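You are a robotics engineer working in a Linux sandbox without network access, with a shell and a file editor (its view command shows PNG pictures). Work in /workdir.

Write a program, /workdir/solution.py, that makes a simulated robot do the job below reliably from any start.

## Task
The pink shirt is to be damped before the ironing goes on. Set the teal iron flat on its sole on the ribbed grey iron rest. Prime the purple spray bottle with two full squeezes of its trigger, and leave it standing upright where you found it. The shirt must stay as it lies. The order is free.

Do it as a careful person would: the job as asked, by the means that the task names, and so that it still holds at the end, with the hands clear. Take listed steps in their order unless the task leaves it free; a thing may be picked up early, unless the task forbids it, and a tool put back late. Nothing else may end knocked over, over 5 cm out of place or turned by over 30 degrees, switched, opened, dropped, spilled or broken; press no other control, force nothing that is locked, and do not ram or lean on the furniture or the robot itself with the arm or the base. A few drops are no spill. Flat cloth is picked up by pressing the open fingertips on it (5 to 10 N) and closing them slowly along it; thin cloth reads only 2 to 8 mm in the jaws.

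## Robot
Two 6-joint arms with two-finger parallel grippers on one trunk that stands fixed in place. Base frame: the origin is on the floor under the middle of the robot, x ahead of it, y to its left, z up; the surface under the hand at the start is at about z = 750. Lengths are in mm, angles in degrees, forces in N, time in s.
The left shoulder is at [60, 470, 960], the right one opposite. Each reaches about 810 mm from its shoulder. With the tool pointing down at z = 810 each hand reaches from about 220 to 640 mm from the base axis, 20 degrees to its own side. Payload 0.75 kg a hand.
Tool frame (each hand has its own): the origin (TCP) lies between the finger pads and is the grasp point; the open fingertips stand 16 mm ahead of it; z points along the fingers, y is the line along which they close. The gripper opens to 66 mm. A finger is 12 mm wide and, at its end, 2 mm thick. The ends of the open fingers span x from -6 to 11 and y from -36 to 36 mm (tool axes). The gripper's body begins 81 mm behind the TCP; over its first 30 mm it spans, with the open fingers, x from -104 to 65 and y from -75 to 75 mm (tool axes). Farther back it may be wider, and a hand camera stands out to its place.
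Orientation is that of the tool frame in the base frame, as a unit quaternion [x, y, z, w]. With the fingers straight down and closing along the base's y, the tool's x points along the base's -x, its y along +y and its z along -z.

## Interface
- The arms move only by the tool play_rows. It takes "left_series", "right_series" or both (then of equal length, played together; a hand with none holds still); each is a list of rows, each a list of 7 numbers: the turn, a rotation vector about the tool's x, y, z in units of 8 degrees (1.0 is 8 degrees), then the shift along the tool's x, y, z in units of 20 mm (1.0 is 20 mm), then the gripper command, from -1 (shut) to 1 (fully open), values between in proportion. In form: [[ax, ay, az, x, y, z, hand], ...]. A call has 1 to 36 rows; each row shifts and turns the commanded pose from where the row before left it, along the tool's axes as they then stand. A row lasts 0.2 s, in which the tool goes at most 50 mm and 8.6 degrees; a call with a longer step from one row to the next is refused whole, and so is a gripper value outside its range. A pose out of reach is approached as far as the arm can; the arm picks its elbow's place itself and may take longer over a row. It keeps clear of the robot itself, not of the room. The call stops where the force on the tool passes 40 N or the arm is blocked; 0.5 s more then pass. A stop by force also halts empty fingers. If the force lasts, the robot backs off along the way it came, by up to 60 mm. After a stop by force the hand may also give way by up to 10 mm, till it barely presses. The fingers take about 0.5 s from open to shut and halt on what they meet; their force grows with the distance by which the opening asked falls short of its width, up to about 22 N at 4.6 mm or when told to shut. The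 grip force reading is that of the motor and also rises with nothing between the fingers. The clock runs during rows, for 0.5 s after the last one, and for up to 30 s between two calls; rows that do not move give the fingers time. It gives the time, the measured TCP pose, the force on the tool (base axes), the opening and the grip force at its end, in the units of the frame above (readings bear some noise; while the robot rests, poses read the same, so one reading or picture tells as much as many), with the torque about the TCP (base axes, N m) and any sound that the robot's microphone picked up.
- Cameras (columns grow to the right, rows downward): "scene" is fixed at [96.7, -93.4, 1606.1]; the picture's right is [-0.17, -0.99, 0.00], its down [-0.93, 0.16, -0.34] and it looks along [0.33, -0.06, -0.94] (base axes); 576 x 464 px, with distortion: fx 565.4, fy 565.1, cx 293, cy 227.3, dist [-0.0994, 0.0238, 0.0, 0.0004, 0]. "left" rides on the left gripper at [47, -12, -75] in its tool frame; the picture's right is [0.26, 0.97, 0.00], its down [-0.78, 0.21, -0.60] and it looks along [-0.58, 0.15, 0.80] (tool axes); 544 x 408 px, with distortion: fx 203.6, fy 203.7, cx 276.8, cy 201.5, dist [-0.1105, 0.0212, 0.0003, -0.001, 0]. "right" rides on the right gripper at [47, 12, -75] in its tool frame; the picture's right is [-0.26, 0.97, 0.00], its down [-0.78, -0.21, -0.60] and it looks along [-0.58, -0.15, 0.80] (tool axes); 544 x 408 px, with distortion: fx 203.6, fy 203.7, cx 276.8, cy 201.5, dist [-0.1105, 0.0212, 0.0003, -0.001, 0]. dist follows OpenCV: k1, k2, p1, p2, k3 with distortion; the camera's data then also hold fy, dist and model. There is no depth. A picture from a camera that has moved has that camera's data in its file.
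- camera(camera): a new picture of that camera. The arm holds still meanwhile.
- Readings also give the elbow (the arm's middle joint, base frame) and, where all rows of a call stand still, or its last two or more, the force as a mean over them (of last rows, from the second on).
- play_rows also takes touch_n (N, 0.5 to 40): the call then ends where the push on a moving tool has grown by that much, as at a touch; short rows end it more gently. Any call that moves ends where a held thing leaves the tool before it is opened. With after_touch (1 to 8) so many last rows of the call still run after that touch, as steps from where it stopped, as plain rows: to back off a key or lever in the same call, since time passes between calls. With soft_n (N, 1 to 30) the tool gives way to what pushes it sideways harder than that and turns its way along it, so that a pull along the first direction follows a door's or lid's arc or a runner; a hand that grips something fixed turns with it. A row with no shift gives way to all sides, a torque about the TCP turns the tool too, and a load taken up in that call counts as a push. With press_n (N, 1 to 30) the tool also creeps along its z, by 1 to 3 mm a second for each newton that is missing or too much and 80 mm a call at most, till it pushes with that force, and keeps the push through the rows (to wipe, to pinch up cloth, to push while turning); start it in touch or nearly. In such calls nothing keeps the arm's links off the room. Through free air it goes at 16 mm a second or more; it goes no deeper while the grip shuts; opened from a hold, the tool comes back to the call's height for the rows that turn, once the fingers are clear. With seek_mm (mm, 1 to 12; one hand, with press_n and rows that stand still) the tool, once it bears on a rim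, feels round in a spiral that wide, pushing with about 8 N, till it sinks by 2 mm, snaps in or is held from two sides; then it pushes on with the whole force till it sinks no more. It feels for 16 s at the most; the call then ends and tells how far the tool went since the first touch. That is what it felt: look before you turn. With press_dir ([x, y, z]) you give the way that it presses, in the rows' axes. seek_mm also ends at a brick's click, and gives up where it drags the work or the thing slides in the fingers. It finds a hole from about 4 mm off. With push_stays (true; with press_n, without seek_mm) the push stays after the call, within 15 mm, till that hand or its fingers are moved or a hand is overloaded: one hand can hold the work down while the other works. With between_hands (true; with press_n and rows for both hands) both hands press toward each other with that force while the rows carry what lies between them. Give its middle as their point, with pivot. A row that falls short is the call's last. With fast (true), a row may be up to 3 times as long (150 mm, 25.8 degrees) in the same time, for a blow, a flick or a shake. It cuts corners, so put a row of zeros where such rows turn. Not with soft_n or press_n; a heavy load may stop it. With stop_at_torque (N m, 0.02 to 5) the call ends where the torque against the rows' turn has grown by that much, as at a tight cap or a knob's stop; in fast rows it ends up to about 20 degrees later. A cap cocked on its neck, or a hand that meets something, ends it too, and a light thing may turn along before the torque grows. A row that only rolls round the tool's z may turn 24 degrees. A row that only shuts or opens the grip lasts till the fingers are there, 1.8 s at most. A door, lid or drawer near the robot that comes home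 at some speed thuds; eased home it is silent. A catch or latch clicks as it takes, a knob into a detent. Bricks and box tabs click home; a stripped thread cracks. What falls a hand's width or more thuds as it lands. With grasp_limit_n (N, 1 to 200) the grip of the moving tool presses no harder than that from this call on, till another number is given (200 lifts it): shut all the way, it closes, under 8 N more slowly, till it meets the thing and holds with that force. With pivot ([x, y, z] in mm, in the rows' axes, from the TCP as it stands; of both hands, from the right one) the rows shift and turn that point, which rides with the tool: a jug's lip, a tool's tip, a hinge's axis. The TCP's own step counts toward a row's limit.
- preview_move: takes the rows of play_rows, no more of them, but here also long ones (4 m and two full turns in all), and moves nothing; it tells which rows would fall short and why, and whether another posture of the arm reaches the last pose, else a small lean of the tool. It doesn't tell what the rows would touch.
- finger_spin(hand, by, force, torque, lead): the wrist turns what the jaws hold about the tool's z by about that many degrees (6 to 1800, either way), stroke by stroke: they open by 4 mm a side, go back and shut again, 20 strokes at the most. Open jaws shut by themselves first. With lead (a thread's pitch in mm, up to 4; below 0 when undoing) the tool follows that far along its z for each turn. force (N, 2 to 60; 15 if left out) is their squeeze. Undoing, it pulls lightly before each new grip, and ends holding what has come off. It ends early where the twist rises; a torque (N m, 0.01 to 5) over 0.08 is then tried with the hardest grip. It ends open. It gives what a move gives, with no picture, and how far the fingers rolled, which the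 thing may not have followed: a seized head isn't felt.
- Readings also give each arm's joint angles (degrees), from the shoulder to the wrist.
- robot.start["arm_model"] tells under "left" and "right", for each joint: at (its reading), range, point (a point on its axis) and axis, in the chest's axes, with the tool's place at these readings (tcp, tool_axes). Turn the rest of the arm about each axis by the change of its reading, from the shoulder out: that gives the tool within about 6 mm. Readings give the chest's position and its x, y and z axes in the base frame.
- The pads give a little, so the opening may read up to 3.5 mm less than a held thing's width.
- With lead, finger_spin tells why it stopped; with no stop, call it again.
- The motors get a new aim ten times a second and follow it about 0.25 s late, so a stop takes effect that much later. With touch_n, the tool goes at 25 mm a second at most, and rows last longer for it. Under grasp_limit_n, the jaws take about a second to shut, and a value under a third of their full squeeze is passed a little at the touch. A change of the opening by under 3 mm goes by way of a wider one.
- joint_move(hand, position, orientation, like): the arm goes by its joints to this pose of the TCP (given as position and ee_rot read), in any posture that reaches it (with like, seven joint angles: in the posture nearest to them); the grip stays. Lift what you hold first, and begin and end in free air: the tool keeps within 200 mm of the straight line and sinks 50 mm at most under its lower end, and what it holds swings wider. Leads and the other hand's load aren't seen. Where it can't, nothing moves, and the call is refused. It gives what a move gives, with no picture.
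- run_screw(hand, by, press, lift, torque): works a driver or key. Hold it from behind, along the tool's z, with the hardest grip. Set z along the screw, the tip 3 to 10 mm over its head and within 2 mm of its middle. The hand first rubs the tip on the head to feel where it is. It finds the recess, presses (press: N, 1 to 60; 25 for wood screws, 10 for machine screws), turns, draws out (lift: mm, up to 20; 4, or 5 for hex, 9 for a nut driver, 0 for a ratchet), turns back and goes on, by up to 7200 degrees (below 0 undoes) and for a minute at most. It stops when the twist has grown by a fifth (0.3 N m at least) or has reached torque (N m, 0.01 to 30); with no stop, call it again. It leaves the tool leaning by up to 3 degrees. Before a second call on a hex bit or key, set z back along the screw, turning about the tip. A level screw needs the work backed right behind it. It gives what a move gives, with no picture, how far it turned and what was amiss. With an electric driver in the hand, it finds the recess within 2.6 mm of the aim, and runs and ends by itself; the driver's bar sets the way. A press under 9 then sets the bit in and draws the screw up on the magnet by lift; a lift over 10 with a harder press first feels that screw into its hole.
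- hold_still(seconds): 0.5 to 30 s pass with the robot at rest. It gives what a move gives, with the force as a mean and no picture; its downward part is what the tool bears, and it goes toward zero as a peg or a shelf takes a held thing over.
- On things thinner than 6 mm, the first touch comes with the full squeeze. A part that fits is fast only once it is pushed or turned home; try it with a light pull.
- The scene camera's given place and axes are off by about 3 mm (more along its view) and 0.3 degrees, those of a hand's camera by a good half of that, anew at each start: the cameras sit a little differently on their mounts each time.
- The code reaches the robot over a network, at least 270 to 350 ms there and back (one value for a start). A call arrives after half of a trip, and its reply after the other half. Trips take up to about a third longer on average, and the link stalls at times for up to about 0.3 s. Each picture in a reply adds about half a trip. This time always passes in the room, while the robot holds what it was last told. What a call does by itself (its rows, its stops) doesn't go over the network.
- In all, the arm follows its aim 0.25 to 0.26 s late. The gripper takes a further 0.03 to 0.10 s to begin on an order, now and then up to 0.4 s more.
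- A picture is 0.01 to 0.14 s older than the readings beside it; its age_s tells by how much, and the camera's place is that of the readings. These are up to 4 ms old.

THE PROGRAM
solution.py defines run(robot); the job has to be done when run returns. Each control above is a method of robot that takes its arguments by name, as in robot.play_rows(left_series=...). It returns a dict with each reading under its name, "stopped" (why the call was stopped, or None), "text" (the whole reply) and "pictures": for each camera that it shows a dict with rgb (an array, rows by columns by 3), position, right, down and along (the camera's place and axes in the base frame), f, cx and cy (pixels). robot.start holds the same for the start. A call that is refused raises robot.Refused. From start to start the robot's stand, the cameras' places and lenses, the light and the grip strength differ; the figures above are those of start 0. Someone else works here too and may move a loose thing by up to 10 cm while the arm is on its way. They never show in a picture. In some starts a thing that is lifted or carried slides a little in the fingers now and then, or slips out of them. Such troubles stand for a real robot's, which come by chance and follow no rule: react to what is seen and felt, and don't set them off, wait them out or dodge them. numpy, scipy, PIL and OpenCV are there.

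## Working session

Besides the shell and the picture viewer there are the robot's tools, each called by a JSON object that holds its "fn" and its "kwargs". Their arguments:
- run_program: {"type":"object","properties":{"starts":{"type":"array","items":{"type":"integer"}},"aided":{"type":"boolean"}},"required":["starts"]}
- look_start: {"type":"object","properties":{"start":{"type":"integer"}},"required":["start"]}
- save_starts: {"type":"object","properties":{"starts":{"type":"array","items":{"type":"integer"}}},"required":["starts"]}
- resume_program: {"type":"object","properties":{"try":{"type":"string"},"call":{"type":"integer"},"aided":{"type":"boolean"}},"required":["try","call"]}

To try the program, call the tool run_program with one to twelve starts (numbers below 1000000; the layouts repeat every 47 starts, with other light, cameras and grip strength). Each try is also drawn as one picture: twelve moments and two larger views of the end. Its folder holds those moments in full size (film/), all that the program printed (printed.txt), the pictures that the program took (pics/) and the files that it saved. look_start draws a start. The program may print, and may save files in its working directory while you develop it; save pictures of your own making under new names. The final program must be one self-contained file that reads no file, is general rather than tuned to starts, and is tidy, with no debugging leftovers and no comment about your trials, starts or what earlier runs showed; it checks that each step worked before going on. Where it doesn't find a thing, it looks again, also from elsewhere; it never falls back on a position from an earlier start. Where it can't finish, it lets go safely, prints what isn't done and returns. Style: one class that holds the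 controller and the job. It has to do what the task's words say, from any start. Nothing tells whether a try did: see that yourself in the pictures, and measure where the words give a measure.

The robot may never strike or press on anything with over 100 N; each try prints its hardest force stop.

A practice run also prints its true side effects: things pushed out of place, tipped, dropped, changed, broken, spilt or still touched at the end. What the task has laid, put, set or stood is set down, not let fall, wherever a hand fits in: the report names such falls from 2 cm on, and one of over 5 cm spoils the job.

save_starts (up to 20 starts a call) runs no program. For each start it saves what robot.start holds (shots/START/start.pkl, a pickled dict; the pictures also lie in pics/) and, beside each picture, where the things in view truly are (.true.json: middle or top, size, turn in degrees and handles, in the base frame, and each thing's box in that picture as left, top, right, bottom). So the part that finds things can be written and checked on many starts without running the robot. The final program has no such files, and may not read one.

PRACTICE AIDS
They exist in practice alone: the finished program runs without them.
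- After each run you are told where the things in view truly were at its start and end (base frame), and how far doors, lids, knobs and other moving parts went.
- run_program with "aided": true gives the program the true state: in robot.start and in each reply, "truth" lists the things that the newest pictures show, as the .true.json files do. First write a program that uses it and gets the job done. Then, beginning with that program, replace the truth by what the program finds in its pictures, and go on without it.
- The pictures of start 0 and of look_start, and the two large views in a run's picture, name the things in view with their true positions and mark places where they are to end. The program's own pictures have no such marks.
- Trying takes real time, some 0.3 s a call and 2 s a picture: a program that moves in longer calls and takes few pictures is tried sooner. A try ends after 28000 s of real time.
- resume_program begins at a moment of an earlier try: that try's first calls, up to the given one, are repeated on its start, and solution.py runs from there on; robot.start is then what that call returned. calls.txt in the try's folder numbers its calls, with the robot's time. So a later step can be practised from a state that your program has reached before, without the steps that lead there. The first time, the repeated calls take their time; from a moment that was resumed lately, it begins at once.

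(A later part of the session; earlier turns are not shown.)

```bash
cd /workdir; cat -n src/job.py
```

```text
     1	
     2	
     3	class Job:
     4	    """Drives the robot through the job. A step that goes wrong raises RuntimeError and is begun anew."""
     5	
     6	    DOWN = turn(y=180)
     7	    SIDE = {"left": 1, "right": -1}
     8	    TRIES = 4
     9	    HANDLE_OPENING = 54
    10	
    11	    def __init__(self, robot):
    12	        self.robot = robot
    13	        self.state = robot.start
    14	        self.chest = frame(self.state["chest position"], np.transpose(self.state["chest axes"]))
    15	        self.models = robot.start["arm_model"]
    16	        self.aim = {hand: self.pose(hand) for hand in self.SIDE}
    17	        self.sag = {hand: np.zeros(7) for hand in self.SIDE}
    18	        self.opening = dict.fromkeys(self.SIDE, FULL_OPENING)
    19	        self.shapes = {"iron": iron_shape(), "bottle": bottle_shape(), "rest": rest_shape()}
    20	        self.places = {}
    21	        self.jaws = {}
    22	        self.squeezes = 0
    23	
    24	    # Moving
    25	
    26	    def pose(self, hand):
    27	        return frame(self.state[hand + "_position"], Rotation.from_quat(self.state[hand + "_ee_rot"]).as_matrix())
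    28	
    29	    def width(self, hand):
    30	        return self.state[hand + "_width"]
    31	
    32	    def pose_at(self, hand, joints):
    33	        return self.chest @ arm_pose(self.models[hand], joints)[0]
    34	
    35	    def trace(self, hand, poses):
    36	        """The joint angles at each of these poses in turn, and by how much each pose is missed."""
    37	        joints = np.array(self.state[hand + "_joint angles"], float)
    38	        for pose in poses:
    39	            joints, miss = solve_joints(self.models[hand], inverse(self.chest) @ pose, joints)
    40	            yield joints, miss
    41	
    42	    def rows(self, hand, poses, opening):
    43	        steps = [difference(inverse(start) @ end, np.eye(4)) for start, end in zip([self.aim[hand]] + poses, poses)]
    44	        return [[*(step[3:] / 8).tolist(), *(step[:3] / 20).tolist(), 2 * opening / FULL_OPENING - 1] for step in steps]
    45	
    46	    def play(self, hand, rows, aim, **options):
    47	        self.state = self.robot.play_rows(**{hand + "_series": rows}, **options)
    48	        self.aim[hand] = aim
    49	        if self.state["stopped"] or "out of reach" in self.state["text"]:
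    50	            self.aim[hand] = self.pose(hand)
    51	            raise RuntimeError(self.state["stopped"] or "a pose was out of reach")
    52	
    53	    def go(self, hand, *targets, pace=30):
    54	        """Move through the targets by pace mm a row, each joint's aim leading it by its sag and friction.
    55	
    56	        The aims end in the middle of the friction, so that nothing creeps; what is missed is taken for sag.
    57	        """
    58	        path = [self.pose(hand)] + through([self.pose(hand), *targets], pace, min(7, pace / 2))
    59	        joints = np.array([angles for angles, _ in self.trace(hand, path)])
    60	        steps = np.diff(joints, axis=0)
    61	        pushes = FRICTION * np.sign(steps) * (np.abs(steps) * len(steps) > 0.1)
    62	        aims = [joints[0] + pushes[0], *(joints[1:] + pushes), joints[-1] + pushes[-1], joints[-1]]
    63	        aims = through([self.aim[hand]] + [self.pose_at(hand, angles + self.sag[hand]) for angles in aims], 45, 8)
    64	        for first in range(0, len(aims), 36):
    65	            part = aims[first:first + 36]
    66	            self.play(hand, self.rows(hand, part, self.opening[hand]), part[-1])
    67	        reached, _ = next(self.trace(hand, [self.pose(hand)]))
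    68	        self.sag[hand] = np.clip(self.sag[hand] + 0.8 * (joints[-1] - reached), -MOST_SAG, MOST_SAG)
    69	
    70	    def settle(self, hand, target, tolerance, pace=8, tries=5):
    71	        """Bring the measured pose to the target; tells whether it got there."""
    72	        for attempt in range(tries + 1):
    73	            if np.abs(difference(target, self.pose(hand))).max() < tolerance:
    74	                return True
    75	            if attempt < tries:
    76	                self.go(hand, target, pace=pace)
    77	        return False
    78	
    79	    def grip(self, hand, *openings, **options):
    80	        self.opening[hand] = openings[-1]
    81	        rows = [self.rows(hand, [self.aim[hand]], opening)[0] for opening in openings]
    82	        self.play(hand, rows, self.aim[hand], **options)
    83	
    84	    def parking(self, hand, x=300, y=490):
    85	        return shift(x, y * self.SIDE[hand], TABLE + 340) @ self.DOWN
    86	
    87	    def park(self, hand, *place):
    88	        self.settle(hand, self.parking(hand, *place), 20, pace=35, tries=1)
    89	
    90	    def can_follow(self, hand, route, bend):
    91	        """Whether the arm can follow the route clear of its limits and of the robot, its elbow bent this much."""
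    92	        low, high = np.transpose(self.models[hand]["range"])
    93	        for joints, miss in self.trace(hand, through([self.pose(hand)] + route, 120, 25)):
    94	            inside = np.all((low == high) | (joints > low + 8) & (joints < high - 8))
    95	            if miss > 1 or not inside or joints[ELBOW] < bend or abs(joints[WRIST]) < 12:
    96	                return False
    97	        return "short" not in self.robot.preview_move(**{hand + "_series": self.rows(hand, route, FULL_OPENING)})["text"]
    98	
    99	    # Seeing
   100	
   101	    def look(self, camera):
   102	        """A new picture, with a mask of what the robot itself hides in it."""
   103	        picture = self.robot.camera(camera=camera)["pictures"][camera]
   104	        if camera in self.SIDE:
   105	            return hiding(picture, render(picture, finger_shape(self.width(camera)), self.pose(camera))[0] >= 0, 13)
   106	        arms = np.zeros(picture["rgb"].shape[:2], np.uint8)
   107	        for hand in self.SIDE:
   108	            for points in self.arm_parts(hand):
   109	                cv2.fillConvexPoly(arms, cv2.convexHull(project(picture, points).astype(np.int32)), 1)
   110	        return hiding(picture, arms, 3)
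   111	
   112	    def arm_parts(self, hand):
   113	        """The corners of boxes that hold the fingers, the gripper's body and the arm's links."""
   114	        def corners(low, high):
   115	            return np.array(list(itertools.product(*zip(low, high))), float)
   116	
   117	        tool = self.pose(hand)
   118	        for box, side in itertools.product(FINGER_BOXES, (1, -1)):
   119	            yield carry(tool, (corners(*box) + [0, self.width(hand) / 2, 0]) * [1, side, 1])
   120	        for box in BODY_BOXES:
   121	            yield carry(tool, corners(*box))
   122	        joints = carry(self.chest, arm_pose(self.models[hand], np.array(self.state[hand + "_joint angles"]))[1])
   123	        for ends in zip(joints, joints[1:]):
   124	            yield np.concatenate([end + corners([-35] * 3, [35] * 3) for end in ends])
   125	
   126	    def overviews(self):
   127	        for place in ((300, 490), (230, 600)):
   128	            for hand in self.SIDE:
   129	                self.park(hand, *place)
   130	            yield self.look("scene")
   131	        for y, hand in itertools.product((280, 130), self.SIDE):
   132	            self.park(hand, 300, y)
   133	            picture = self.look(hand)
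   134	            self.park(hand)
   135	            yield picture
   136	
   137	    def survey(self):
   138	        """Find the iron, the bottle and the rest, looking from one place after another."""
   139	        wanted = {"iron": (TEAL, (20, 20, 6, 5, 5, 10), 0.45), "bottle": (PURPLE, STANDING, 0.45),
   140	                  "rest": (GREY, STANDING, 0.25)}
   141	        found = {}
   142	        for picture in self.overviews():
   143	            for name, (colour, spread, enough) in wanted.items():
   144	                if name not in found:
   145	                    guesses = [self.places[name]] if name in self.places else []
   146	                    pose, share = search(picture, self.shapes[name], colour, spread, guesses)
   147	                    if share > enough:
   148	                        found[name] = pose
   149	                if name == "iron" and name in found:
   150	                    picture = hiding(picture, render(picture, self.shapes[name], found[name])[0] >= 0, 5)
   151	            if len(found) == len(wanted):
   152	                self.places = found
   153	                return
   154	        raise RuntimeError("could not find the " + " and the ".join(wanted.keys() - found.keys()))
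   155	
   156	    def spot(self, picture, name, guess, reach=40, spread=(15, 15, 15, 3, 3, 4)):
   157	        """Where a thing is according to a hand's picture, in the terms of that hand's readings."""
   158	        pose, share = track(picture, self.shapes[name], guess, spread, reach)
   159	        if share < 0.5:
   160	            raise RuntimeError(f"the {name} is not where it was expected")
   161	        return pose
   162	
   163	    # The iron
   164	
   165	    def iron_is_set(self):
   166	        iron = inverse(self.places["rest"]) @ self.places["iron"]
   167	        x, y, _ = carry(iron, (5, 0, 0))
   168	        return abs(x) < 20 and abs(y) < 14 and abs(iron[1, 0]) < 0.14 and tilt(iron) < 3.5
   169	
   170	    def iron_ways(self, bottle):
   171	        """Low ways for the iron onto the middle of the rest that keep it off the bottle, shortest turn first."""
   172	        iron, rest = self.places["iron"], self.places["rest"]
   173	        goals = [rest @ turn(z=yaw) @ shift(-5, 0, REST_HEIGHT) for yaw in (0, 180)]
   174	        goals.sort(key=lambda goal: abs(difference(goal, iron)[5]) - 40 * unit(bottle.mean(0) - goal[:3, 3]) @ goal[:3, 0])
   175	        for goal in goals:
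   176	            away = 8 * unit((iron[:3, 3] - bottle.mean(0))[:2])
   177	            lifted = shift(*away, max(goal[2, 3] + 18 - iron[2, 3], 15)) @ iron
   178	            way = [lifted] + between(lifted, shift(z=18) @ goal, 40, 16)
   179	            gaps = [cdist(surface(self.shapes["iron"], pose), bottle).min() for pose in way]
   180	            if min(gaps) > min(gaps[0] - 2, 20):
   181	                yield way
   182	
   183	    def plan_iron(self):
   184	        """A hand, its grasp on the handle and the iron's way to the rest."""
   185	        iron = self.places["iron"]
   186	        bottle = surface(self.shapes["bottle"], self.places["bottle"])
   187	        body = self.shapes["iron"][0].mean(1)
   188	        body = np.r_[body[body[:, 2] < 60], HEAT_DIAL]
   189	        grasps = [shift(-28, 0, 103) @ turn(x=roll) @ turn(y=pitch) @ turn(z=flip + 180) @ self.DOWN @ shift(z=-2)
   190	                  for roll, pitch, flip in itertools.product(range(-40, 41, 5), range(-45, 46, 5), (0, 180))]
   191	        grasps = [grasp for grasp in grasps if hand_clearance(grasp, body, self.HANDLE_OPENING) > 7]
   192	        grasps.sort(key=lambda grasp: grasp[2, 2] - 0.02 * grasp[0, 0])
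   193	        hands = sorted(self.SIDE, key=lambda hand: -self.SIDE[hand] * self.places["rest"][1, 3])
   194	        ways = list(self.iron_ways(bottle))
   195	        for (bend, margin), way, hand in itertools.product(((62, 22), (56, 18), (48, 10)), ways, hands):
   196	            for grasp in grasps:
   197	                tools = [pose @ grasp for pose in [iron] + way]
   198	                route = [tools[0] @ shift(z=-100), *tools, shift(z=-18) @ tools[-1] @ shift(z=-50)]
   199	                if (all(hand_clearance(tool, bottle, self.HANDLE_OPENING) > margin
   200	                        for tool in tools + through([self.pose(hand)] + route, 60, 30))
   201	                        and self.can_follow(hand, route, bend)):
   202	                    return hand, grasp, way
   203	        raise RuntimeError("found no way to carry the iron to its rest")
   204	
   205	    def take_iron(self, hand, grasp):
   206	        iron = self.places["iron"]
   207	        self.opening[hand] = self.HANDLE_OPENING
   208	        self.go(hand, iron @ grasp @ shift(z=-100))
   209	        for gap in (45, 0, 0):
   210	            iron = self.spot(self.look(hand), "iron", iron)
   211	            if np.linalg.norm(difference(iron, self.places["iron"])[:2]) > 25:
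   212	                raise RuntimeError("the iron has been moved")
   213	            self.settle(hand, iron @ grasp @ shift(z=-gap), 2.5, pace=12)
   214	        self.grip(hand, 44, 36, 0, 0, grasp_limit_n=200)
   215	        if not self.holds_iron(hand):
   216	            raise RuntimeError("the fingers missed the iron's handle")
   217	        self.seen_grasp = inverse(self.spot(self.look(hand), "iron", iron, 20)) @ self.pose(hand)
   218	
   219	    def holds_iron(self, hand):
   220	        return self.opening[hand] == 0 and 20 < self.width(hand) < 42
   221	
   222	    def lift(self, hand, height):
   223	        """Raise a load to this height by the shoulder alone, which drags it nowhere."""
   224	        self.sag[hand] = self.sag[hand] - LOAD_SAG
   225	        joints, _ = next(self.trace(hand, [self.pose(hand)]))
   226	        steps = [self.pose_at(hand, joints - angle * np.eye(7)[SHOULDER]) for angle in np.arange(0, 8, 0.1)]
   227	        self.settle(hand, min(steps, key=lambda pose: abs(pose[2, 3] - height)), 6, pace=5, tries=4)
   228	
   229	    def carry_iron(self, hand, grasp, way):
   230	        """Take the iron along its way, low over the table."""
   231	        iron = self.places["iron"]
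   232	        offset = shift(*difference(self.pose(hand), iron @ grasp)[:3])
   233	        held = inverse(offset @ iron) @ self.pose(hand)
   234	        self.look("scene")
   235	        self.lift(hand, (offset @ way[0] @ held)[2, 3])
   236	        for pose in way:
   237	            self.settle(hand, offset @ pose @ held, 5, pace=10, tries=3)
   238	            if not self.holds_iron(hand):
   239	                raise RuntimeError("the iron slipped out of the fingers")
   240	            seen, _ = track(self.look(hand), self.shapes["iron"], self.pose(hand) @ inverse(self.seen_grasp), (5, 5, 5, 4, 4, 4), 20)
   241	            print("      grasp change", difference(inverse(seen) @ self.pose(hand), self.seen_grasp))
   242	        self.settle(hand, offset @ way[-1] @ held, 2.5, tries=3)
   243	
   244	    def set_down(self, hand, unloaded_sag):
   245	        """Lower what the hand holds until it is borne from below, hand its weight over and let go."""
   246	        above, shortfall = self.pose(hand), 0
   247	        for _ in range(16):
   248	            height = self.pose(hand)[2, 3] - 7
   249	            self.go(hand, shift(z=height - above[2, 3]) @ above, pace=3)
   250	            shortfall = max(shortfall + self.pose(hand)[2, 3] - height, 0)
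   251	            if shortfall > 22:
   252	                break
   253	        self.sag[hand] = unloaded_sag
   254	        self.go(hand, shift(z=-2) @ self.pose(hand), pace=3)
   255	        self.grip(hand, 27, 32, 40, self.HANDLE_OPENING)
   256	
   257	    def move_iron(self):
   258	        hand, grasp, way = self.plan_iron()
   259	        try:
   260	            self.take_iron(hand, grasp)
   261	            unloaded_sag = self.sag[hand]
   262	            try:
   263	                self.carry_iron(hand, grasp, way)
   264	            finally:
   265	                if self.holds_iron(hand):
   266	                    self.set_down(hand, unloaded_sag)
   267	        finally:
   268	            if self.opening[hand] < self.HANDLE_OPENING:
   269	                self.grip(hand, self.HANDLE_OPENING)
   270	            self.withdraw(hand)
   271	
   272	    def withdraw(self, hand):
   273	        back = self.pose(hand) @ shift(z=-50)
   274	        self.go(hand, back, pace=10)
   275	        self.opening[hand] = FULL_OPENING
   276	        self.go(hand, shift(z=50) @ moved(back, 0.15 * difference(self.parking(hand), back)), self.parking(hand))
   277	
   278	    # The bottle
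   279	
   280	    @staticmethod
   281	    def straddle(side, pitch, gap, height, lead=15):
   282	        """The tool in the bottle's axes: one finger behind the neck, the other before the trigger."""
   283	        return (shift(lead, 0, height) @ turn(z=side * (P["yaw"] - 90)) @ turn(y=90 + pitch)) @ shift(z=-gap)
   284	
   285	    def plan_bottle(self):
   286	        bottle = self.places["bottle"]
   287	        iron = surface(self.shapes["iron"], self.places["iron"])
   288	        hands = sorted(self.SIDE, key=lambda hand: -self.SIDE[hand] * (bottle[1, 3] - self.places["iron"][1, 3]))
   289	        for bend, pitch, hand, side in itertools.product((55, 42), (0, 8, 16, 24, 32), hands, (1, -1)):
   290	            route = [bottle @ self.straddle(side, pitch, gap, height) for gap, height in ((130, 230), (110, 150), (-15, 150))]
   291	            if all(hand_clearance(tool, iron) > 12 for tool in through(route, 40, 20)) and self.can_follow(hand, route, bend):
   292	                return hand, side, pitch
   293	        raise RuntimeError("found no way to reach the trigger")
   294	
   295	    def prime_bottle(self):
   296	        hand, side, pitch = self.plan_bottle()
   297	        bottle = self.places["bottle"]
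   298	        offsets = []
   299	
   300	        def target(gap, height, lead=15):
   301	            jaws = self.jaws[hand] = np.median(offsets, 0) if offsets else np.zeros(3)
   302	            return bottle @ self.straddle(side, pitch, gap, height, lead) @ shift(*-jaws)
   303	
   304	        self.go(hand, target(130, 230), target(110, 150))
   305	        try:
   306	            for gap, tolerance in ((65, 3), (35, 1.5), (35, 1.2), (P["gap"], 1.5), (P["gap"], 1.2)):
   307	                picture = self.look(hand)
   308	                if gap > 20:
   309	                    fingers, share = fit(dict(picture, hidden=0 * picture["hidden"]), finger_shape(self.width(hand)),
   310	                                         self.pose(hand), (1.5, 1.5, 2, 0.1, 0.1, 0.1))
   311	                    if share > 0.4:
   312	                        offsets.append(carry(inverse(self.pose(hand)), fingers[:3, 3]))
   313	                bottle = self.spot(picture, "bottle", bottle)
   314	                self.settle(hand, target(gap, 149, 14.5), tolerance, pace=6)
   315	            self.settle(hand, target(P["gap"], P["height"], P["lead"]), 1.2, pace=3)
   316	            while self.squeezes < 2:
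   317	                track(self.look(hand), self.shapes["bottle"], bottle, (5, 5, 3, 2, 2, 6), 20)
   318	                self.grip(hand, *P["close"], grasp_limit_n=P["force"])
   319	                shut = self.width(hand)
   320	                self.grip(hand, *P["open"])
   321	                if not 40 < shut < 53:
   322	                    raise RuntimeError("the trigger did not go home")
   323	                self.squeezes += 1
   324	        finally:
   325	            seen, share = track(self.look(hand), self.shapes["bottle"], bottle, (5, 5, 3, 2, 2, 6), 20)
   326	            self.settle(hand, target(P["gap"], 147, 15), 2, pace=3)
   327	            seen, share = track(self.look(hand), self.shapes["bottle"], bottle, (5, 5, 3, 2, 2, 6), 20)
   328	            self.settle(hand, target(35, 147, 15), 3, pace=4)
   329	            self.withdraw(hand)
   330	
   331	    def work(self):
   332	        for attempt in range(P["tries"]):
   333	            try:
   334	                self.survey()
   335	                if not self.iron_is_set() and attempt < self.TRIES:
   336	                    self.move_iron()
   337	                elif self.squeezes < 2:
   338	                    self.prime_bottle()
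   339	                else:
   340	                    break
   341	            except (RuntimeError, self.robot.Refused) as trouble:
   342	                print("Setback:", trouble)
   343	        print("done", self.squeezes)
   344	
   345	
   346	P = dict(yaw=2, gap=0, height=161, lead=13.5, close=(0,), open=(66,), force=20, tries=3)
   347	
   348	
   349	def run(robot):
   350	    Job(robot).work()
```

```bash
cd /workdir; cat -n src/geom.py; cat -n src/shapes.py
```

```text
     1	
     2	
     3	def unit(v):
     4	    return np.asarray(v, float) / np.linalg.norm(v)
     5	
     6	
     7	def ramp(x, low, high):
     8	    return np.clip((x - low) / (high - low), 0, 1)
     9	
    10	
    11	def shift(x=0.0, y=0.0, z=0.0):
    12	    pose = np.eye(4)
    13	    pose[:3, 3] = x, y, z
    14	    return pose
    15	
    16	
    17	def turn(x=0.0, y=0.0, z=0.0):
    18	    pose = np.eye(4)
    19	    pose[:3, :3] = cv2.Rodrigues(np.radians(np.array([x, y, z], float)))[0]
    20	    return pose
    21	
    22	
    23	def frame(place, axes):
    24	    pose = shift(*place)
    25	    pose[:3, :3] = Rotation.from_matrix(axes).as_matrix()
    26	    return pose
    27	
    28	
    29	def inverse(pose):
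    30	    return np.linalg.inv(pose)
    31	
    32	
    33	def carry(pose, points):
    34	    return np.asarray(points, float) @ pose[:3, :3].T + pose[:3, 3]
    35	
    36	
    37	def heading(pose):
    38	    return np.degrees(np.arctan2(pose[1, 0], pose[0, 0]))
    39	
    40	
    41	def tilt(pose):
    42	    return np.degrees(np.arccos(np.clip(pose[2, 2], -1, 1)))
    43	
    44	
    45	def difference(pose, start):
    46	    """The shift and the turn, in base axes, that take start to pose."""
    47	    rotation = Rotation.from_matrix(pose[:3, :3] @ start[:3, :3].T)
    48	    return np.r_[pose[:3, 3] - start[:3, 3], rotation.as_rotvec(degrees=True)]
    49	
    50	
    51	def moved(pose, step):
    52	    """The pose after a step of the kind that difference() gives."""
    53	    result = turn(*step[3:]) @ pose
    54	    result[:3, 3] = pose[:3, 3] + step[:3]
    55	    return result
    56	
    57	
    58	def skin(grid, colours):
    59	    """Outward-facing quads over a grid of closed rings, with both ends capped."""
    60	    caps = [[ring.mean(0) + (ring - ring.mean(0)) * k for k in (0, 0.4, 0.75)] for ring in grid[[0, -1]]]
    61	    grid = np.concatenate([caps[0], grid, caps[1][::-1]])
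    62	    quads = np.stack([grid[:-1, :-1], grid[1:, :-1], grid[1:, 1:], grid[:-1, 1:]], 2)
    63	    colours = np.broadcast_to(colours, quads.shape[:2]).ravel()
    64	    quads = quads.reshape(-1, 4, 3)
    65	    volume = np.sum(np.cross(quads[:, 2] - quads[:, 0], quads[:, 3] - quads[:, 1]) * quads.mean(1))
    66	    return (quads if volume > 0 else quads[:, ::-1]), colours
    67	
    68	
    69	def divide(rows, parts, smooth=False):
    70	    """Put further rows between each row and the next."""
    71	    at = np.arange(len(rows))
    72	    curve = CubicSpline(at, rows) if smooth else make_interp_spline(at, rows, k=1)
    73	    return curve(np.linspace(0, at[-1], at[-1] * parts + 1))
    74	
    75	
    76	def loft(curves, colours, along, around, smooth=False):
    77	    half = divide(divide(np.array(curves, float), around).swapaxes(0, 1), along, smooth)
    78	    colours = np.repeat(np.broadcast_to(colours, len(curves) - 1), around)
    79	    return skin(np.concatenate([half, half[:, -2::-1] * [1, -1, 1]], 1), np.r_[colours, colours[::-1]])
    80	
    81	
    82	def lathe(rings, colour, along):
    83	    z, length, width, power = divide(np.array(rings, float), along).T[:, :, None]
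    84	    angle = np.linspace(0, 2 * np.pi, 29)
    85	    radius = (np.abs(np.cos(angle)) ** power + np.abs(np.sin(angle)) ** power) ** (-1 / power)
    86	    return skin(np.stack([length * radius * np.cos(angle), width * radius * np.sin(angle), z + 0 * angle], 2), colour)
    87	
    88	
    89	def slab(cuts, colour, along, around):
    90	    curves = [[(cut[end][0], cut[2] * out, cut[end][1]) for cut in cuts]
    91	              for end, out in ((0, 0), (0, 1), (1, 1), (1, 0))]
    92	    return loft(curves, colour, along, around)
    93	
    94	
    95	def join(*parts):
    96	    return tuple(np.concatenate(column) for column in zip(*parts))
    97	
    98	
    99	def iron_shape():
   100	    return join(loft(IRON_BODY, [OTHER, OTHER, TEAL, TEAL, TEAL, OTHER, OTHER], 5, 2, True),
   101	                loft(IRON_HANDLE, [OTHER, OTHER, TEAL, TEAL, TEAL], 5, 1, True),
   102	                loft(IRON_POST, OTHER, 3, 2), loft(IRON_REAR, OTHER, 4, 4),
   103	                loft(IRON_HEEL, TEAL, 1, 4), loft(IRON_CORD_GUARD, VAGUE, 4, 1))
   104	
   105	
   106	def bottle_shape():
   107	    return join(lathe(BOTTLE_BODY, PURPLE, 3), lathe(BOTTLE_COLLAR, ORANGE, 3), lathe(BOTTLE_STEM, ORANGE, 3),
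   108	                slab(BOTTLE_HEAD, [OTHER, WHITE, WHITE], 4, 3), slab(BOTTLE_NOZZLE, ORANGE, 2, 2),
   109	                slab(BOTTLE_TRIGGER, ORANGE, 4, 1))
   110	
   111	
   112	def rest_shape():
   113	    return slab(REST_SLAB, GREY, 16, 4)
   114	
   115	
   116	def finger_shape(opening):
   117	    rings = np.array(FINGER, float)[:, [0, 1, 2, 3, 0]] + [0, opening / 2, 0]
   118	    grid = divide(divide(rings.swapaxes(0, 1), 3).swapaxes(0, 1), 6)
   119	    colours = np.where(np.arange(len(grid) + 5) < 8, BLACK, VAGUE)[:, None]
   120	    return join(skin(grid, colours), skin(grid * [1, -1, 1], colours))
   121	
   122	
   123	def likeness(rgb, colour):
   124	    """How far pixels have this colour, from 1 down to -1 for what may plainly border on it."""
   125	    red, green, blue = np.moveaxis(np.asarray(rgb, np.float32), -1, 0)
   126	    top = np.maximum(np.maximum(red, green), blue) + 10
   127	    low = np.minimum(np.minimum(red, green), blue)
   128	    if colour == GREY:
   129	        grey = ramp((blue - red) / top, -0.15, -0.05) * ramp(low / top, 0.4, 0.55) * ramp(top, 35, 55)
   130	        return grey * ramp(top, 235, 215) - ramp((red - blue) / top, 0.12, 0.3)
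   131	    if colour == TEAL:
   132	        share = ramp((np.minimum(green, blue) - red) / top, 0.18, 0.38)
   133	    elif colour == PURPLE:
   134	        share = (ramp((blue - green) / top, 0.05, 0.2) * ramp((red - green) / top, 0.02, 0.1)
   135	                 * ramp(low / top, 0.7, 0.58))
   136	    elif colour == BLACK:
   137	        share = ramp(top - low, 50, 32) * ramp(top, 170, 120)
   138	    elif colour == WHITE:
   139	        share = ramp(low / top, 0.62, 0.78) * ramp(top, 80, 130)
   140	    else:
   141	        share = ramp((red - blue) / top, 0.3, 0.5) * ramp(green / top, 0.35, 0.5)
   142	    return 2 * share - 1
   143	
   144	
   145	def camera_pose(picture):
   146	    return frame(picture["position"], np.column_stack([picture["right"], picture["down"], picture["along"]]))
   147	
   148	
   149	def project(picture, points):
   150	    seen = carry(inverse(camera_pose(picture)), points)
   151	    x, y = np.moveaxis(np.clip(seen[..., :2] / np.maximum(seen[..., 2:], 1), -4, 4), -1, 0)
   152	    k1, k2, p1, p2, k3 = picture["dist"]
   153	    r = x * x + y * y
   154	    radial = 1 + r * (k1 + r * (k2 + r * k3))
   155	    return np.stack([picture["cx"] + picture["f"] * (x * radial + 2 * p1 * x * y + p2 * (r + 2 * x * x)),
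   156	                     picture["cy"] + picture["fy"] * (y * radial + 2 * p2 * x * y + p1 * (r + 2 * y * y))], -1)
   157	
   158	
   159	def sight_lines(picture, pixels):
   160	    lens = np.array([[picture["f"], 0, picture["cx"]], [0, picture["fy"], picture["cy"]], [0, 0, 1]])
   161	    flat = cv2.undistortPointsIter(np.asarray(pixels, float).reshape(-1, 1, 2), lens, np.array(picture["dist"]),
   162	                                   None, None, (cv2.TERM_CRITERIA_COUNT, 30, 0)).reshape(-1, 2)
   163	    lines = np.c_[flat, np.ones(len(flat))] @ camera_pose(picture)[:3, :3].T
   164	    return lines / np.linalg.norm(lines, axis=1, keepdims=True)
   165	
   166	
   167	def sample(picture, pixels):
   168	    pixels = pixels.astype(np.float32)
   169	    return cv2.remap(picture["rgb"].astype(np.float32), pixels[..., 0], pixels[..., 1], cv2.INTER_LINEAR,
   170	                     borderMode=cv2.BORDER_REPLICATE)
   171	
   172	
   173	def render(picture, shape, pose, zoom=1):
   174	    """For each pixel the number of the quad seen there (-1 for none); also each quad's distance."""
   175	    quads = carry(pose, shape[0])
   176	    offset = quads.mean(1) - picture["position"]
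   177	    distance = np.linalg.norm(offset, axis=1)
   178	    facing = np.sum(np.cross(quads[:, 2] - quads[:, 0], quads[:, 3] - quads[:, 1]) * offset, 1) < 0
   179	    shown = np.flatnonzero(facing & (offset @ picture["along"] > 0.35 * distance + 5))
   180	    shown = shown[np.argsort(-distance[shown])]
   181	    corners = np.rint(((project(picture, quads[shown]) + 0.5) * zoom - 0.5) * 16).astype(np.int32)
   182	    canvas = np.full(np.multiply(picture["rgb"].shape[:2], zoom), -1, np.int16)
   183	    for number, polygon in zip(shown.tolist(), corners):
   184	        cv2.fillConvexPoly(canvas, polygon, number, cv2.LINE_8, 4)
   185	    return canvas, distance
   186	
   187	
   188	def outline(picture, shape, pose, zoom=3):
   189	    """Points on the borders of the shape's colours: pixel, outward normal, place, colour; the share not hidden."""
   190	    canvas, distance = render(picture, shape, pose, zoom)
   191	    paint = np.r_[shape[1], 0].astype(np.uint8)[canvas]
   192	    distance = np.r_[distance, np.inf]
   193	    limit = np.array(canvas.shape[::-1]) - 1
   194	    rows = [np.zeros((0, 6))]
   195	    for colour in set(shape[1].tolist()) - {OTHER, VAGUE}:
   196	        mask = cv2.morphologyEx((paint == colour).astype(np.uint8), cv2.MORPH_OPEN, np.ones((3, 3)))
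   197	        for chain in cv2.findContours(mask, cv2.RETR_LIST, cv2.CHAIN_APPROX_NONE)[0]:
   198	            chain = chain[:, 0]
   199	            tangent = (np.roll(chain, -2 * zoom, 0) - np.roll(chain, 2 * zoom, 0))[::3 * zoom]
   200	            chain, span = chain[::3 * zoom], np.linalg.norm(tangent, axis=1, keepdims=True)
   201	            normal = tangent[:, ::-1] * [-1, 1] / np.maximum(span, 1)
   202	            x, y = np.clip(np.rint(chain + 2 * zoom * normal), 0, limit).astype(int).T
   203	            quad = canvas[chain[:, 1], chain[:, 0]]
   204	            good = ((span[:, 0] > 3.4 * zoom) & ~np.isin(paint[y, x], (colour, VAGUE))
   205	                    & np.all((chain > 4 * zoom) & (chain < limit - 4 * zoom), 1))
   206	            quad = np.where(distance[canvas[y, x]] < distance[quad] - 8, canvas[y, x], quad)
   207	            rows.append(np.c_[(chain + 0.5) / zoom - 0.5, normal, np.full(len(quad), colour), quad][good])
   208	    rows = np.concatenate(rows)
   209	    shown = picture["hidden"][rows[:, 1].astype(int), rows[:, 0].astype(int)] == 0
   210	    rows = rows[shown]
   211	    pixel, quad = rows[:, :2], rows[:, 5].astype(int)
   212	    place = picture["position"] + sight_lines(picture, pixel) * distance[quad, None] if len(rows) else rows[:, :3]
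   213	    return pixel, rows[:, 2:4], place, rows[:, 4].astype(int), len(rows) / max(len(shown), 1)
   214	
   215	
   216	def find_edges(picture, pixel, normal, colour, reach):
   217	    """How far along each normal that colour really ends, and whether such an edge was seen."""
   218	    steps = np.arange(-reach - 3, reach + 3.1, 0.5)
   219	    strip = sample(picture, pixel[:, None] + steps[:, None] * normal[:, None])
   220	    like = np.zeros(strip.shape[:2])
   221	    for each in set(colour.tolist()):
   222	        like[colour == each] = likeness(strip[colour == each], each)
   223	    slope = np.linalg.norm(strip[:, 2:] - strip[:, :-2], axis=2)
   224	    inside = np.maximum(like[:, :-12], like[:, 3:-9])
   225	    outside = np.minimum(like[:, 12:], like[:, 9:-3])
   226	    contrast = ramp(np.linalg.norm(strip[:, 9:-3] - strip[:, 3:-9], axis=2), 25, 70)
   227	    contrast *= np.isin(colour, (WHITE, ORANGE))[:, None]
   228	    fitting = ramp(inside, -0.2, 0.6) * np.maximum(ramp(-outside, -0.2, 0.6), 0.7 * contrast)
   229	    score = fitting * np.sqrt(slope[:, 5:-5]) * np.exp(-(steps[6:-6] / reach) ** 2)
   230	    best, row = score.argmax(1), np.arange(len(pixel))
   231	    near = best[:, None] + 5 + np.arange(-3, 4)
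   232	    weight = slope[row[:, None], near] ** 2 + 1e-6
   233	    offset = np.sum(weight * steps[near + 1], 1) / weight.sum(1)
   234	    return offset, (fitting[row, best] > 0.4) & (slope[row, best + 5] > 5)
   235	
   236	
   237	def edge_slopes(picture, normal, place, centre):
   238	    """Pixels by which each edge point goes outward for each part of a step of the pose."""
   239	    along = np.stack([np.sum((project(picture, place + axis) - project(picture, place - axis)) * normal, 1)
   240	                      for axis in np.eye(3) / 2], 1)
   241	    return np.c_[along, np.radians(np.cross(place - centre, along))]
   242	
   243	
   244	def fit(picture, shape, guess, spread, reaches=(10, 7, 4, 3, 2.5), start=None):
   245	    """The pose near guess (give or take spread) that matches the picture, and the share of edges met."""
   246	    pose = guess if start is None else start
   247	    prior = 1 / np.broadcast_to(spread, 6) ** 2.0
   248	    share = 0.0
   249	    for reach in reaches:
   250	        pixel, normal, place, colour, _ = outline(picture, shape, pose, 3 if reach < 5 else 2)
   251	        if len(pixel) < 15:
   252	            return pose, 0.0
   253	        offset, seen = find_edges(picture, pixel, normal, colour, reach)
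   254	        slopes = edge_slopes(picture, normal, place, pose[:3, 3])
   255	        drift, step = difference(pose, guess), np.zeros(6)
   256	        for scale in np.geomspace(reach, max(0.6, reach / 5), 6):
   257	            weight = seen / (1 + ((offset - slopes @ step) / scale) ** 2) ** 2 / (2 * scale) ** 2
   258	            step = np.linalg.solve(slopes.T * weight @ slopes + np.diag(prior), slopes.T * weight @ offset - prior * drift)
   259	        pose = moved(pose, step)
   260	        share = np.mean((seen & (np.abs(offset - slopes @ step) < 1.2))[colour != ORANGE])
   261	    return pose, share
   262	
   263	
   264	def colour_map(picture, colour):
   265	    """The likeness of each pixel to a colour; nothing is known of what the robot hides."""
   266	    maps = picture["maps"]
   267	    if colour not in maps:
   268	        like = likeness(cv2.GaussianBlur(picture["rgb"], (0, 0), 0.8), colour)
   269	        maps[colour] = cv2.GaussianBlur(like, (0, 0), 1.2) * (1 - picture["hidden"])
   270	    return maps[colour]
   271	
   272	
   273	def slide(picture, shape, pose, reach, level=False):
   274	    """The pose shifted by up to reach pixels (level, or across the view) to suit the colours, and how well."""
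   275	    pixel, normal, place, colour, _ = outline(picture, shape, pose, 2)
   276	    if len(pixel) < 15:
   277	        return pose, 0.0
   278	    steps = np.arange(-reach, reach + 1, 2)
   279	    score = np.zeros((len(steps), len(steps)))
   280	    for each in set(colour.tolist()):
   281	        like = np.pad(colour_map(picture, each), reach + 8)
   282	        for depth, sign in ((-4, 1), (-1.5, 1), (2, -1), (5, -1)):
   283	            for x, y in np.rint(pixel + depth * normal + 8)[colour == each].astype(int):
   284	                score += sign * like[y:y + 2 * reach + 1:2, x:x + 2 * reach + 1:2]
   285	    row, column = np.unravel_index(score.argmax(), score.shape)
   286	    middle = place.mean(0)
   287	    line = sight_lines(picture, project(picture, middle) + steps[[column, row]])[0]
   288	    offset = middle - picture["position"]
   289	    depth = offset[2] / min(line[2], -0.1) if level else np.linalg.norm(offset)
   290	    return shift(*(line * depth - offset)) @ pose, score.max() / (4 * len(pixel))
   291	
   292	
   293	def track(picture, shape, guess, spread, reach):
   294	    """Like fit, for a guess that may be reach pixels off; the spread counts from the shape's middle."""
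   295	    middle = shape[0].mean((0, 1))
   296	    shape, guess = (shape[0] - middle, shape[1]), guess @ shift(*middle)
   297	    pose, share = fit(picture, shape, guess, spread, start=slide(picture, shape, guess, reach)[0])
   298	    pose, share = fit(picture, shape, pose, spread, reaches=(6, 4, 3, 2.5))
   299	    return pose @ shift(*-middle), share
   300	
   301	
   302	def search(picture, shape, colour, spread, guesses):
   303	    """Look all over a picture for a shape that stands on the table: its pose and the share of edges met."""
   304	    like = np.maximum(colour_map(picture, colour), 0)
   305	    if colour == GREY:
   306	        brightness = np.log(cv2.GaussianBlur(picture["rgb"].mean(2), (0, 0), 0.8) + 20)
   307	        like = like * np.minimum(np.hypot(*np.gradient(brightness)), 0.04)
   308	    like = cv2.GaussianBlur(like, (0, 0), 18)
   309	    height = TABLE + shape[0][shape[1] == colour][..., 2].mean()
   310	    trials = []
   311	    while like.max() > 0 and len(trials) < 72:
   312	        pixel = np.unravel_index(like.argmax(), like.shape)[::-1]
   313	        like[like < 0.2 * like.max()] = 0
   314	        cv2.circle(like, tuple(map(int, pixel)), 50, 0, -1)
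   315	        line = sight_lines(picture, pixel)[0]
   316	        x, y, _ = picture["position"] + line * (height - picture["position"][2]) / min(line[2], -0.1)
   317	        if 150 < x < 850 and abs(y) < 600:
   318	            trials += [slide(picture, shape, shift(x, y, TABLE) @ turn(z=yaw), 36, True) for yaw in range(0, 360, 15)]
   319	    trials.sort(key=lambda trial: -trial[1] * in_view(picture, shape, trial[0]))
   320	    starts = guesses + [pose for pose, _ in trials[:4]]
   321	    fits = [fit(picture, shape, fit(picture, shape, pose, spread)[0], spread) for pose in starts]
   322	    return max([(pose, share * in_view(picture, shape, pose)) for pose, share in fits],
   323	               key=lambda result: result[1], default=(None, 0.0))
   324	
   325	
   326	def in_view(picture, shape, pose):
   327	    """The share of the shape's outline that is neither outside the picture nor hidden."""
   328	    pixels = project(picture, surface(shape, pose))
   329	    inside = np.mean(np.all((pixels > 0) & (pixels < picture["rgb"].shape[1::-1]), 1))
   330	    return inside * outline(picture, shape, pose, 2)[-1]
   331	
   332	
   333	def hiding(picture, mask, rim):
   334	    """The picture with this mask, widened to a rim of so many pixels, added to what is hidden in it."""
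   335	    mask = cv2.dilate(mask.astype(np.uint8), np.ones((rim, rim)))
   336	    return dict(picture, hidden=mask | picture.get("hidden", 0), maps={})
     1	# A loft is the left half of a part, as curves of (x, y, z) points, with the colour between each
     2	# curve and the next. The iron's x runs to its nose, the bottle's to its nozzle; z is up from the foot.
     3	IRON_BODY = [
     4	    [(-78, 0, 0), (-35, 0, 0), (10, 0, 0), (55, 0, 0), (90, 0, 0), (120, 0, 0)],
     5	    [(-78, 47, 0), (-35, 51, 0), (10, 49, 0), (55, 37, 0), (90, 20, 0), (120, 0, 0)],
     6	    [(-78, 49, 6), (-35, 53, 7), (10, 49, 5), (55, 37, 4), (92, 20, 5), (122, 0, 6)],
     7	    [(-78, 51, 12), (-35, 53, 15), (11, 51, 16), (55, 40, 17), (91, 24, 17), (123, 0, 18)],
     8	    [(-78, 50, 16), (-35, 53, 19), (10, 48, 27), (53, 35, 29), (85, 20, 31), (113, 0, 32)],
     9	    [(-78, 47, 20), (-35, 48, 27), (9, 39, 32), (48, 26, 35), (72, 14, 37), (92, 0, 36)],
    10	    [(-78, 44, 45), (-35, 40, 46), (10, 30, 46), (45, 26, 48), (69, 21, 49), (85, 0, 48)],
    11	    [(-78, 0, 54), (-35, 0, 54), (10, 0, 54), (45, 0, 54), (68, 0, 54), (84, 0, 54)],
    12	]
    13	IRON_HANDLE = [
    14	    [(-118, 0, 90), (-80, 0, 88), (-30, 0, 91), (15, 0, 88), (45, 0, 81), (62, 0, 76), (72, 0, 75)],
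    15	    [(-118, 12, 90), (-80, 12, 91), (-30, 12, 94), (15, 13, 91), (45, 14, 83), (62, 10, 77), (72, 0, 76)],
    16	    [(-118, 20, 93), (-80, 17, 101), (-30, 15, 104), (15, 17, 102), (46, 18, 94), (64, 12, 82), (71, 0, 79)],
    17	    [(-118, 18, 98), (-80, 15, 110), (-30, 14, 111), (15, 16, 108), (46, 16, 101), (64, 13, 87), (70, 0, 82)],
    18	    [(-118, 10, 104), (-80, 9, 113), (-30, 10, 114), (15, 12, 112), (45, 10, 106), (63, 9, 93), (70, 0, 84)],
    19	    [(-118, 0, 105), (-80, 0, 114), (-30, 0, 117), (15, 0, 115), (46, 0, 108), (63, 0, 95), (70, 0, 86)],
    20	]
    21	IRON_POST = [
    22	    [(32, 0, 52), (30, 0, 82)], [(38, 24, 48), (34, 15, 82)],
    23	    [(66, 14, 48), (60, 12, 77)], [(87, 0, 48), (73, 0, 75)],
    24	]
    25	IRON_REAR = [
    26	    [(-116, 0, 15), (-78, 0, 15)], [(-116, 46, 15), (-78, 48, 18)], [(-116, 39, 48), (-78, 44, 46)],
    27	    [(-114, 19, 93), (-78, 15, 92)], [(-114, 0, 92), (-78, 0, 92)],
    28	]
    29	IRON_HEEL = [
    30	    [(-122, 0, 11), (-116, 0, 11)], [(-124, 50, 13), (-115, 49, 12)], [(-123, 41, 49), (-113, 40, 48)],
    31	    [(-124, 19, 98), (-116, 20, 99)], [(-124, 0, 97), (-116, 0, 97)],
    32	]
    33	IRON_CORD_GUARD = [
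    34	    [(-122, 0, 94), (-168, 0, 88)], [(-122, 6, 100), (-168, 4, 92)], [(-122, 0, 106), (-168, 0, 96)],
    35	]
    36	HEAT_DIAL = [(-21 + 20 * np.cos(angle), 20 * np.sin(angle), 64) for angle in np.arange(0, 6, 0.5)]
    37	# A lathe is a stack of rounded rings, each (z, half length, half width, squareness).
    38	BOTTLE_BODY = [(0, 39, 25, 2.6), (8, 40, 26, 3), (62, 40.5, 26, 3), (80, 40, 25, 2.9), (103, 29.5, 19.5, 2.7),
    39	               (123, 19, 16.5, 2.4), (139, 13.2, 13.2, 2), (161, 13, 13, 2)]
    40	BOTTLE_COLLAR = [(161, 16.3, 16.3, 2), (180, 16, 16, 2)]
    41	BOTTLE_STEM = [(180, 9.7, 9.7, 2), (192, 9.2, 9.2, 2)]
    42	# A slab is a row of cuts through a flat part, each two (x, z) points and the half width.
    43	BOTTLE_HEAD = [((-38.5, 183), (-39.5, 185.5), 11.3), ((-32.5, 180.5), (-32, 208), 11.3),
    44	               ((-25.5, 185), (-29, 215), 11.3), ((-15.5, 191), (-20.5, 220), 11.3),
    45	               ((13.5, 193), (12.5, 221.5), 11.3), ((45, 202.5), (44.5, 222.5), 11.3)]
    46	BOTTLE_NOZZLE = [((44, 204.5), (44, 219), 7.7), ((59, 204.5), (59, 219), 7.7)]
    47	BOTTLE_TRIGGER = [((39, 151), (43.6, 151.5), 6.4), ((40.3, 170.5), (48.6, 170.7), 6.4), ((33, 199), (41, 200), 6.4)]
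    48	REST_SLAB = [((-125, 0), (-125, 11), 65), ((125, 0), (125, 11), 65)]
    49	# One finger of the shut gripper in tool axes, as cuts of four corners from the tip backward.
    50	FINGER = [
    51	    [(-1.4, 0, 15.6), (8.6, 0, 15.6), (8.4, 2.3, 15.6), (-1.4, 2, 15.6)],
    52	    [(-21.6, 5.4, -42), (19.1, 5.1, -42), (20.5, 25, -42), (-10, 22, -42)],
    53	    [(-26, 6.5, -56), (29, 6.5, -56), (29, 32, -56), (-12, 32, -56)],
    54	    [(-20, 7, -66), (24, 7, -66), (24, 36, -66), (-12, 36, -66)],
    55	    [(-14, 7, -80), (22, 7, -80), (22, 36, -80), (-12, 36, -80)],
    56	]
```

```bash
cd /workdir; cat dev/wrap.py; cat dev/e12.py; cat dev/pr.sh; cat dev/t9.py; cat dev/t11.py; cat dev/id3.py; ls runs/014_start0 runs/014_start2
```

```text
# ---- development wrapper ----
import pickle, time, sys
np.set_printoptions(precision=1, suppress=True, linewidth=200)
LOG = []; EV = []; HID = {}
def _where():
    f = sys._getframe(2); names = []
    while f and len(names) < 4:
        if f.f_code.co_name not in ("play", "go", "nudge", "look", "wrapped", "work", "run", "_run", "grip"): names.append(f.f_code.co_name)
        if f.f_code.co_name == "work": break
        f = f.f_back
    return "<".join(names)
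def _truth(r):
    T = {t["name"]: t for t in r.get("truth", [])}; out = ""
    for n, k in (("iron", "I"), ("linen spray", "B"), ("silicone iron rest", "R")):
        if n in T: t = T[n]; out += f" {k}{[int(x) for x in t['centre']]} y{t['yaw']:.0f} t{t['tilt']}" + (f" z{t['foot_top_z'][0]:.0f}" if k == "I" else "")
    if "linen spray trigger" in T: out += f" trig {T['linen spray trigger']['now']}"
    return out
class Proxy:
    def __init__(s, r): s.r = r; s.start = r.start; s.Refused = r.Refused; s.state = r.start
    def play_rows(s, **k):
        r = s.state = s.r.play_rows(**k); h = "left" if "left_series" in k else "right"
        extra = [l for l in r["text"].split("\n") if not l.startswith(("left_", "right_", "chest", "time", "left joints", "right joints", "stops so far"))]
        print(f"  . {r['time']:.1f} {_where()} {h[0]} n{len(k[h + '_series'])}", np.array(r[h + "_position"]), "F", np.array(r[h + "_contact_force"]).round().astype(int), "w", r[h + "_width"], r[h + "_grasp_force"], np.delete(r[h + "_joint angles"], 2), _truth(r), extra or "")
        return r
    def camera(s, camera):
        r = s.r.camera(camera=camera); LOG.append((_where(), camera, r, {k: v for k, v in s.state.items() if k != "pictures"}))
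        print("PIC", len(LOG) - 1, camera, _where(), _truth(r)); return r
    def preview_move(s, **k):
        r = s.r.preview_move(**k); print("PREVIEW", r["text"][:300].replace("\n", " | ")); return r
    def __getattr__(s, n): return getattr(s.r, n)
def _p(T): return f"{T[:3, 3]} yaw {heading(T):.1f} tilt {tilt(T):.1f}"
def _hook(name, show, owner=None):
    f = getattr(owner, name) if owner else globals()[name]
    def wrapped(*a, **k):
        out = f(*a, **k); show(out, *a, **k); return out
    setattr(owner, name, wrapped) if owner else globals().__setitem__(name, wrapped)
def _tr(out, p, shape, guess, *a, **k):
    EV.append((len(LOG) - 1, len(shape[0]), guess, out)); HID[len(LOG) - 1] = p["hidden"]; print("   track", _p(out[0]), f"share {out[1]:.2f} change", difference(out[0], guess))
    if LOG[-1][1] != "scene" and len(shape[0]) == len(J.shapes["bottle"][0]):
        off = getattr(J, "jaws", {}).get(LOG[-1][1], np.zeros(3)); rel = inverse(out[0]) @ J.pose(LOG[-1][1]) @ shift(*off)
        print("      jaws in bottle", difference(rel, turn(z=-90) @ turn(y=90)), "off", off)
def _se(out, p, shape, colour, *a, **k):
    EV.append((len(LOG) - 1, len(shape[0]), None, out)); print("   search", colour, _p(out[0]) if out[0] is not None else None, f"share {out[1]:.2f}")
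_hook("track", _tr); _hook("search", _se)
_hook("settle", lambda out, s, hand, target, *a, **k: print("   settled", out, difference(target, s.pose(hand)), "sag", np.delete(s.sag[hand], 2)), Job)
_hook("plan_iron", lambda out, s: print("PLAN", out[0], Rotation.from_matrix((out[1] @ inverse(s.DOWN))[:3, :3]).as_euler("XYZ", degrees=True), len(out[2]), _p(out[2][-1])), Job)
_hook("plan_bottle", lambda out, s: print("PLAN", out), Job)
def run(robot):
    global J
    try:
        J = Job(Proxy(robot)); J.work()
    finally:
        pickle.dump(LOG, open("log.pkl", "wb")); pickle.dump(EV, open("ev.pkl", "wb")); pickle.dump(HID, open("hid.pkl", "wb"))

def run(robot):
    global J
    J = Job(Proxy(robot)); J.survey(); hand, grasp, way = J.plan_iron(); J.take_iron(hand, grasp)
    q0, _ = next(J.trace(hand, [J.pose(hand)])); sag = J.sag[hand].copy(); print("sag", sag)
    def aim(d):
        A = through([J.aim[hand], J.pose_at(hand, q0 + sag + d)], 20, 8)
        try: J.play(hand, J.rows(hand, A + [A[-1]] * 2, 0), A[-1])
        except RuntimeError as e: print("STOP"); return False
        q, _ = next(J.trace(hand, [J.pose(hand)])); st = J.state
        pose, pts, axes = arm_pose(J.models[hand], q); F = np.array(st[hand + "_contact_force"])
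        print("      d", d[[1, 3]], "moved", np.delete(q - q0, 2), "lag", np.delete(q0 + sag + d - q, 2), "tau@tcp", (np.cross(axes, pose[:3, 3] - pts) @ F / 1000)[[0, 1, 3]], "M", np.array(st[hand + "_moment"]) * 10)
        return True
    for s in list(np.arange(0, 7.1, 0.5)) + list(np.arange(6, -2.1, -1)):
        if not aim(np.array([0, -s, 0, -min(max(s, 0), 3) * 0.3, 0, 0, 0])): break
    J.grip(hand, 54)
#!/bin/bash
# compact log view
sed -e 's/<move_iron//; s/<prime_bottle/<pb/; s/ R\[[^]]*\] y-\?[0-9]* t0//; s/  */ /g; s/\[ /[/g; s/ \]/]/g; s/trig -0.0//; s/the force on the tool passed.*/FORCE/' "$1/printed.txt" | sed -n "${2:-1,\$}p" | cut -c1-${3:-230}
from t6 import *
class R:
    Refused=RuntimeError
    def preview_move(s,**k): return {'text':''}
d=pickle.load(open('shots/6/start.pkl','rb')); r=R(); r.start=d
def parked(places):
    j=G.Job(r); j.places=places; st=dict(d)
    for h in j.SIDE:
        T=j.parking(h); q=list(j.trace(h,G.between(j.aim[h],T,60,20)))[-1][0]
        j.aim[h]=T; st[h+'_joint angles']=q; st[h+'_position']=T[:3,3]; st[h+'_ee_rot']=Rot.from_matrix(T[:3,:3]).as_quat()
    j.state=st; return j
if __name__=='__main__':
  for s in range(6):
    L=G.shift(*layout(s)); j=parked(dict(zip(('iron','bottle','rest'),[L@T for T in OBJ])))
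    t=time.time(); out=j.plan_iron(); t=time.time()-t
    tools=[p@out[1] for p in [j.places['iron']]+out[2]]; Q=np.array([q for q,_ in j.trace(out[0],G.through([j.pose(out[0])]+tools,60,20))])
    b=G.surface(j.shapes['bottle'],j.places['bottle'])
    print(layout(s),out[0],Rot.from_matrix((out[1]@G.inverse(j.DOWN))[:3,:3]).as_euler('XYZ',degrees=True),len(out[2]),round(G.heading(out[2][-1])),'t',round(t,1),'elbow',Q[:,3].min().round(),'roll',Q[:,6].max().round(),'clear',round(min(G.hand_clearance(t,b,56) for t in tools)))
    j.places['iron']=G.shift(z=-18)@out[2][-1]; print('    ',j.plan_bottle())
from t9 import *
import itertools
L=G.shift(*layout(int(sys.argv[1]))); j=parked(dict(zip(('iron','bottle','rest'),[L@T for T in OBJ])))
iron=j.places['iron']; b=G.surface(j.shapes['bottle'],j.places['bottle'])
body=j.shapes['iron'][0].mean(1); body=np.r_[body[body[:,2]<60],G.HEAT_DIAL]
ways=list(j.iron_ways(b)); print(len(ways))
way=ways[0]
for flip in (180,0):
  print('flip',flip,'cols pitch 10..55; body/bottle/elbow start/elbow min/roll max')
  for roll in range(-15,-51,-5):
    o=f'{roll:4d}'
    for pitch in range(10,56,5):
        g=G.shift(-18,0,102)@G.turn(x=roll)@G.turn(y=pitch)@G.turn(z=flip+180)@j.DOWN
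        tools=[p@g for p in [iron]+way]
        Q0=[q for q,_ in j.trace('right',G.through([j.pose('right'),tools[0]],60,20))]
        Q=np.array([q for q,_ in j.trace('right',G.through([j.pose('right')]+tools+[tools[-1]@G.shift(z=-80)],60,20))])
        o+=' | %2.0f %2.0f %2.0f %2.0f %3.0f %2.0f'%(G.hand_clearance(g,body,56),min(G.hand_clearance(t,b,56) for t in tools),Q0[-1][3],Q[:,3].min(),np.abs(Q[:,6]).max(),np.abs(Q[:,5]).min())
    print(o)
import sys; sys.path.insert(0,'dev')
from G import *
import pickle
from plot import *
np.set_printoptions(precision=2, suppress=True, linewidth=200)
rows=[]
for r,run in enumerate(['011_start0','011_start1']):
    models,chest,D=pickle.load(open(f'runs/{run}/id.pkl','rb'))
    for c,(hand,k) in enumerate([('right',0),('right',1)]):
        d=[x for x in D if x[0]==hand and x[1]==k]; m=models[hand]
        q=[];qa=[];tau=[]
        for x in d:
            st=x[4]; P=frame(st[hand+'_position'],Rotation.from_quat(st[hand+'_ee_rot']).as_matrix())
            q0=np.array(st[hand+'_joint angles']); a=solve_joints(m,inverse(chest)@P,q0)[0]; q.append(a); qa.append(solve_joints(m,inverse(chest)@x[3],q0)[0])
            pose,pts,axes=arm_pose(m,a); F=np.array(st[hand+'_contact_force']); M=np.array(st[hand+'_moment'])
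            t=np.cross(axes,pts[5]-pts)@F/1000; t[4:]=(axes@M)[4:]; tau.append(t)
        q=np.array(q);qa=np.array(qa);tau=np.array(tau); n=np.arange(len(q))
        rows.append([panel([((qa-q)[:,j],tau[:,j])],f'{run} p{k} j{j} tau vs lag') for j in (0,1,3,5)]+[panel([(n,q[:,3]-q[0,3]),(n,qa[:,3]-qa[0,3]),(n,tau[:,3])],'elbow q, aim, tau',w=500)])
save(rows)
runs/014_start0:
calls.txt
film
film.png
pics
printed.txt
solution.py

runs/014_start2:
calls.txt
film
film.png
pics
printed.txt
solution.py
```

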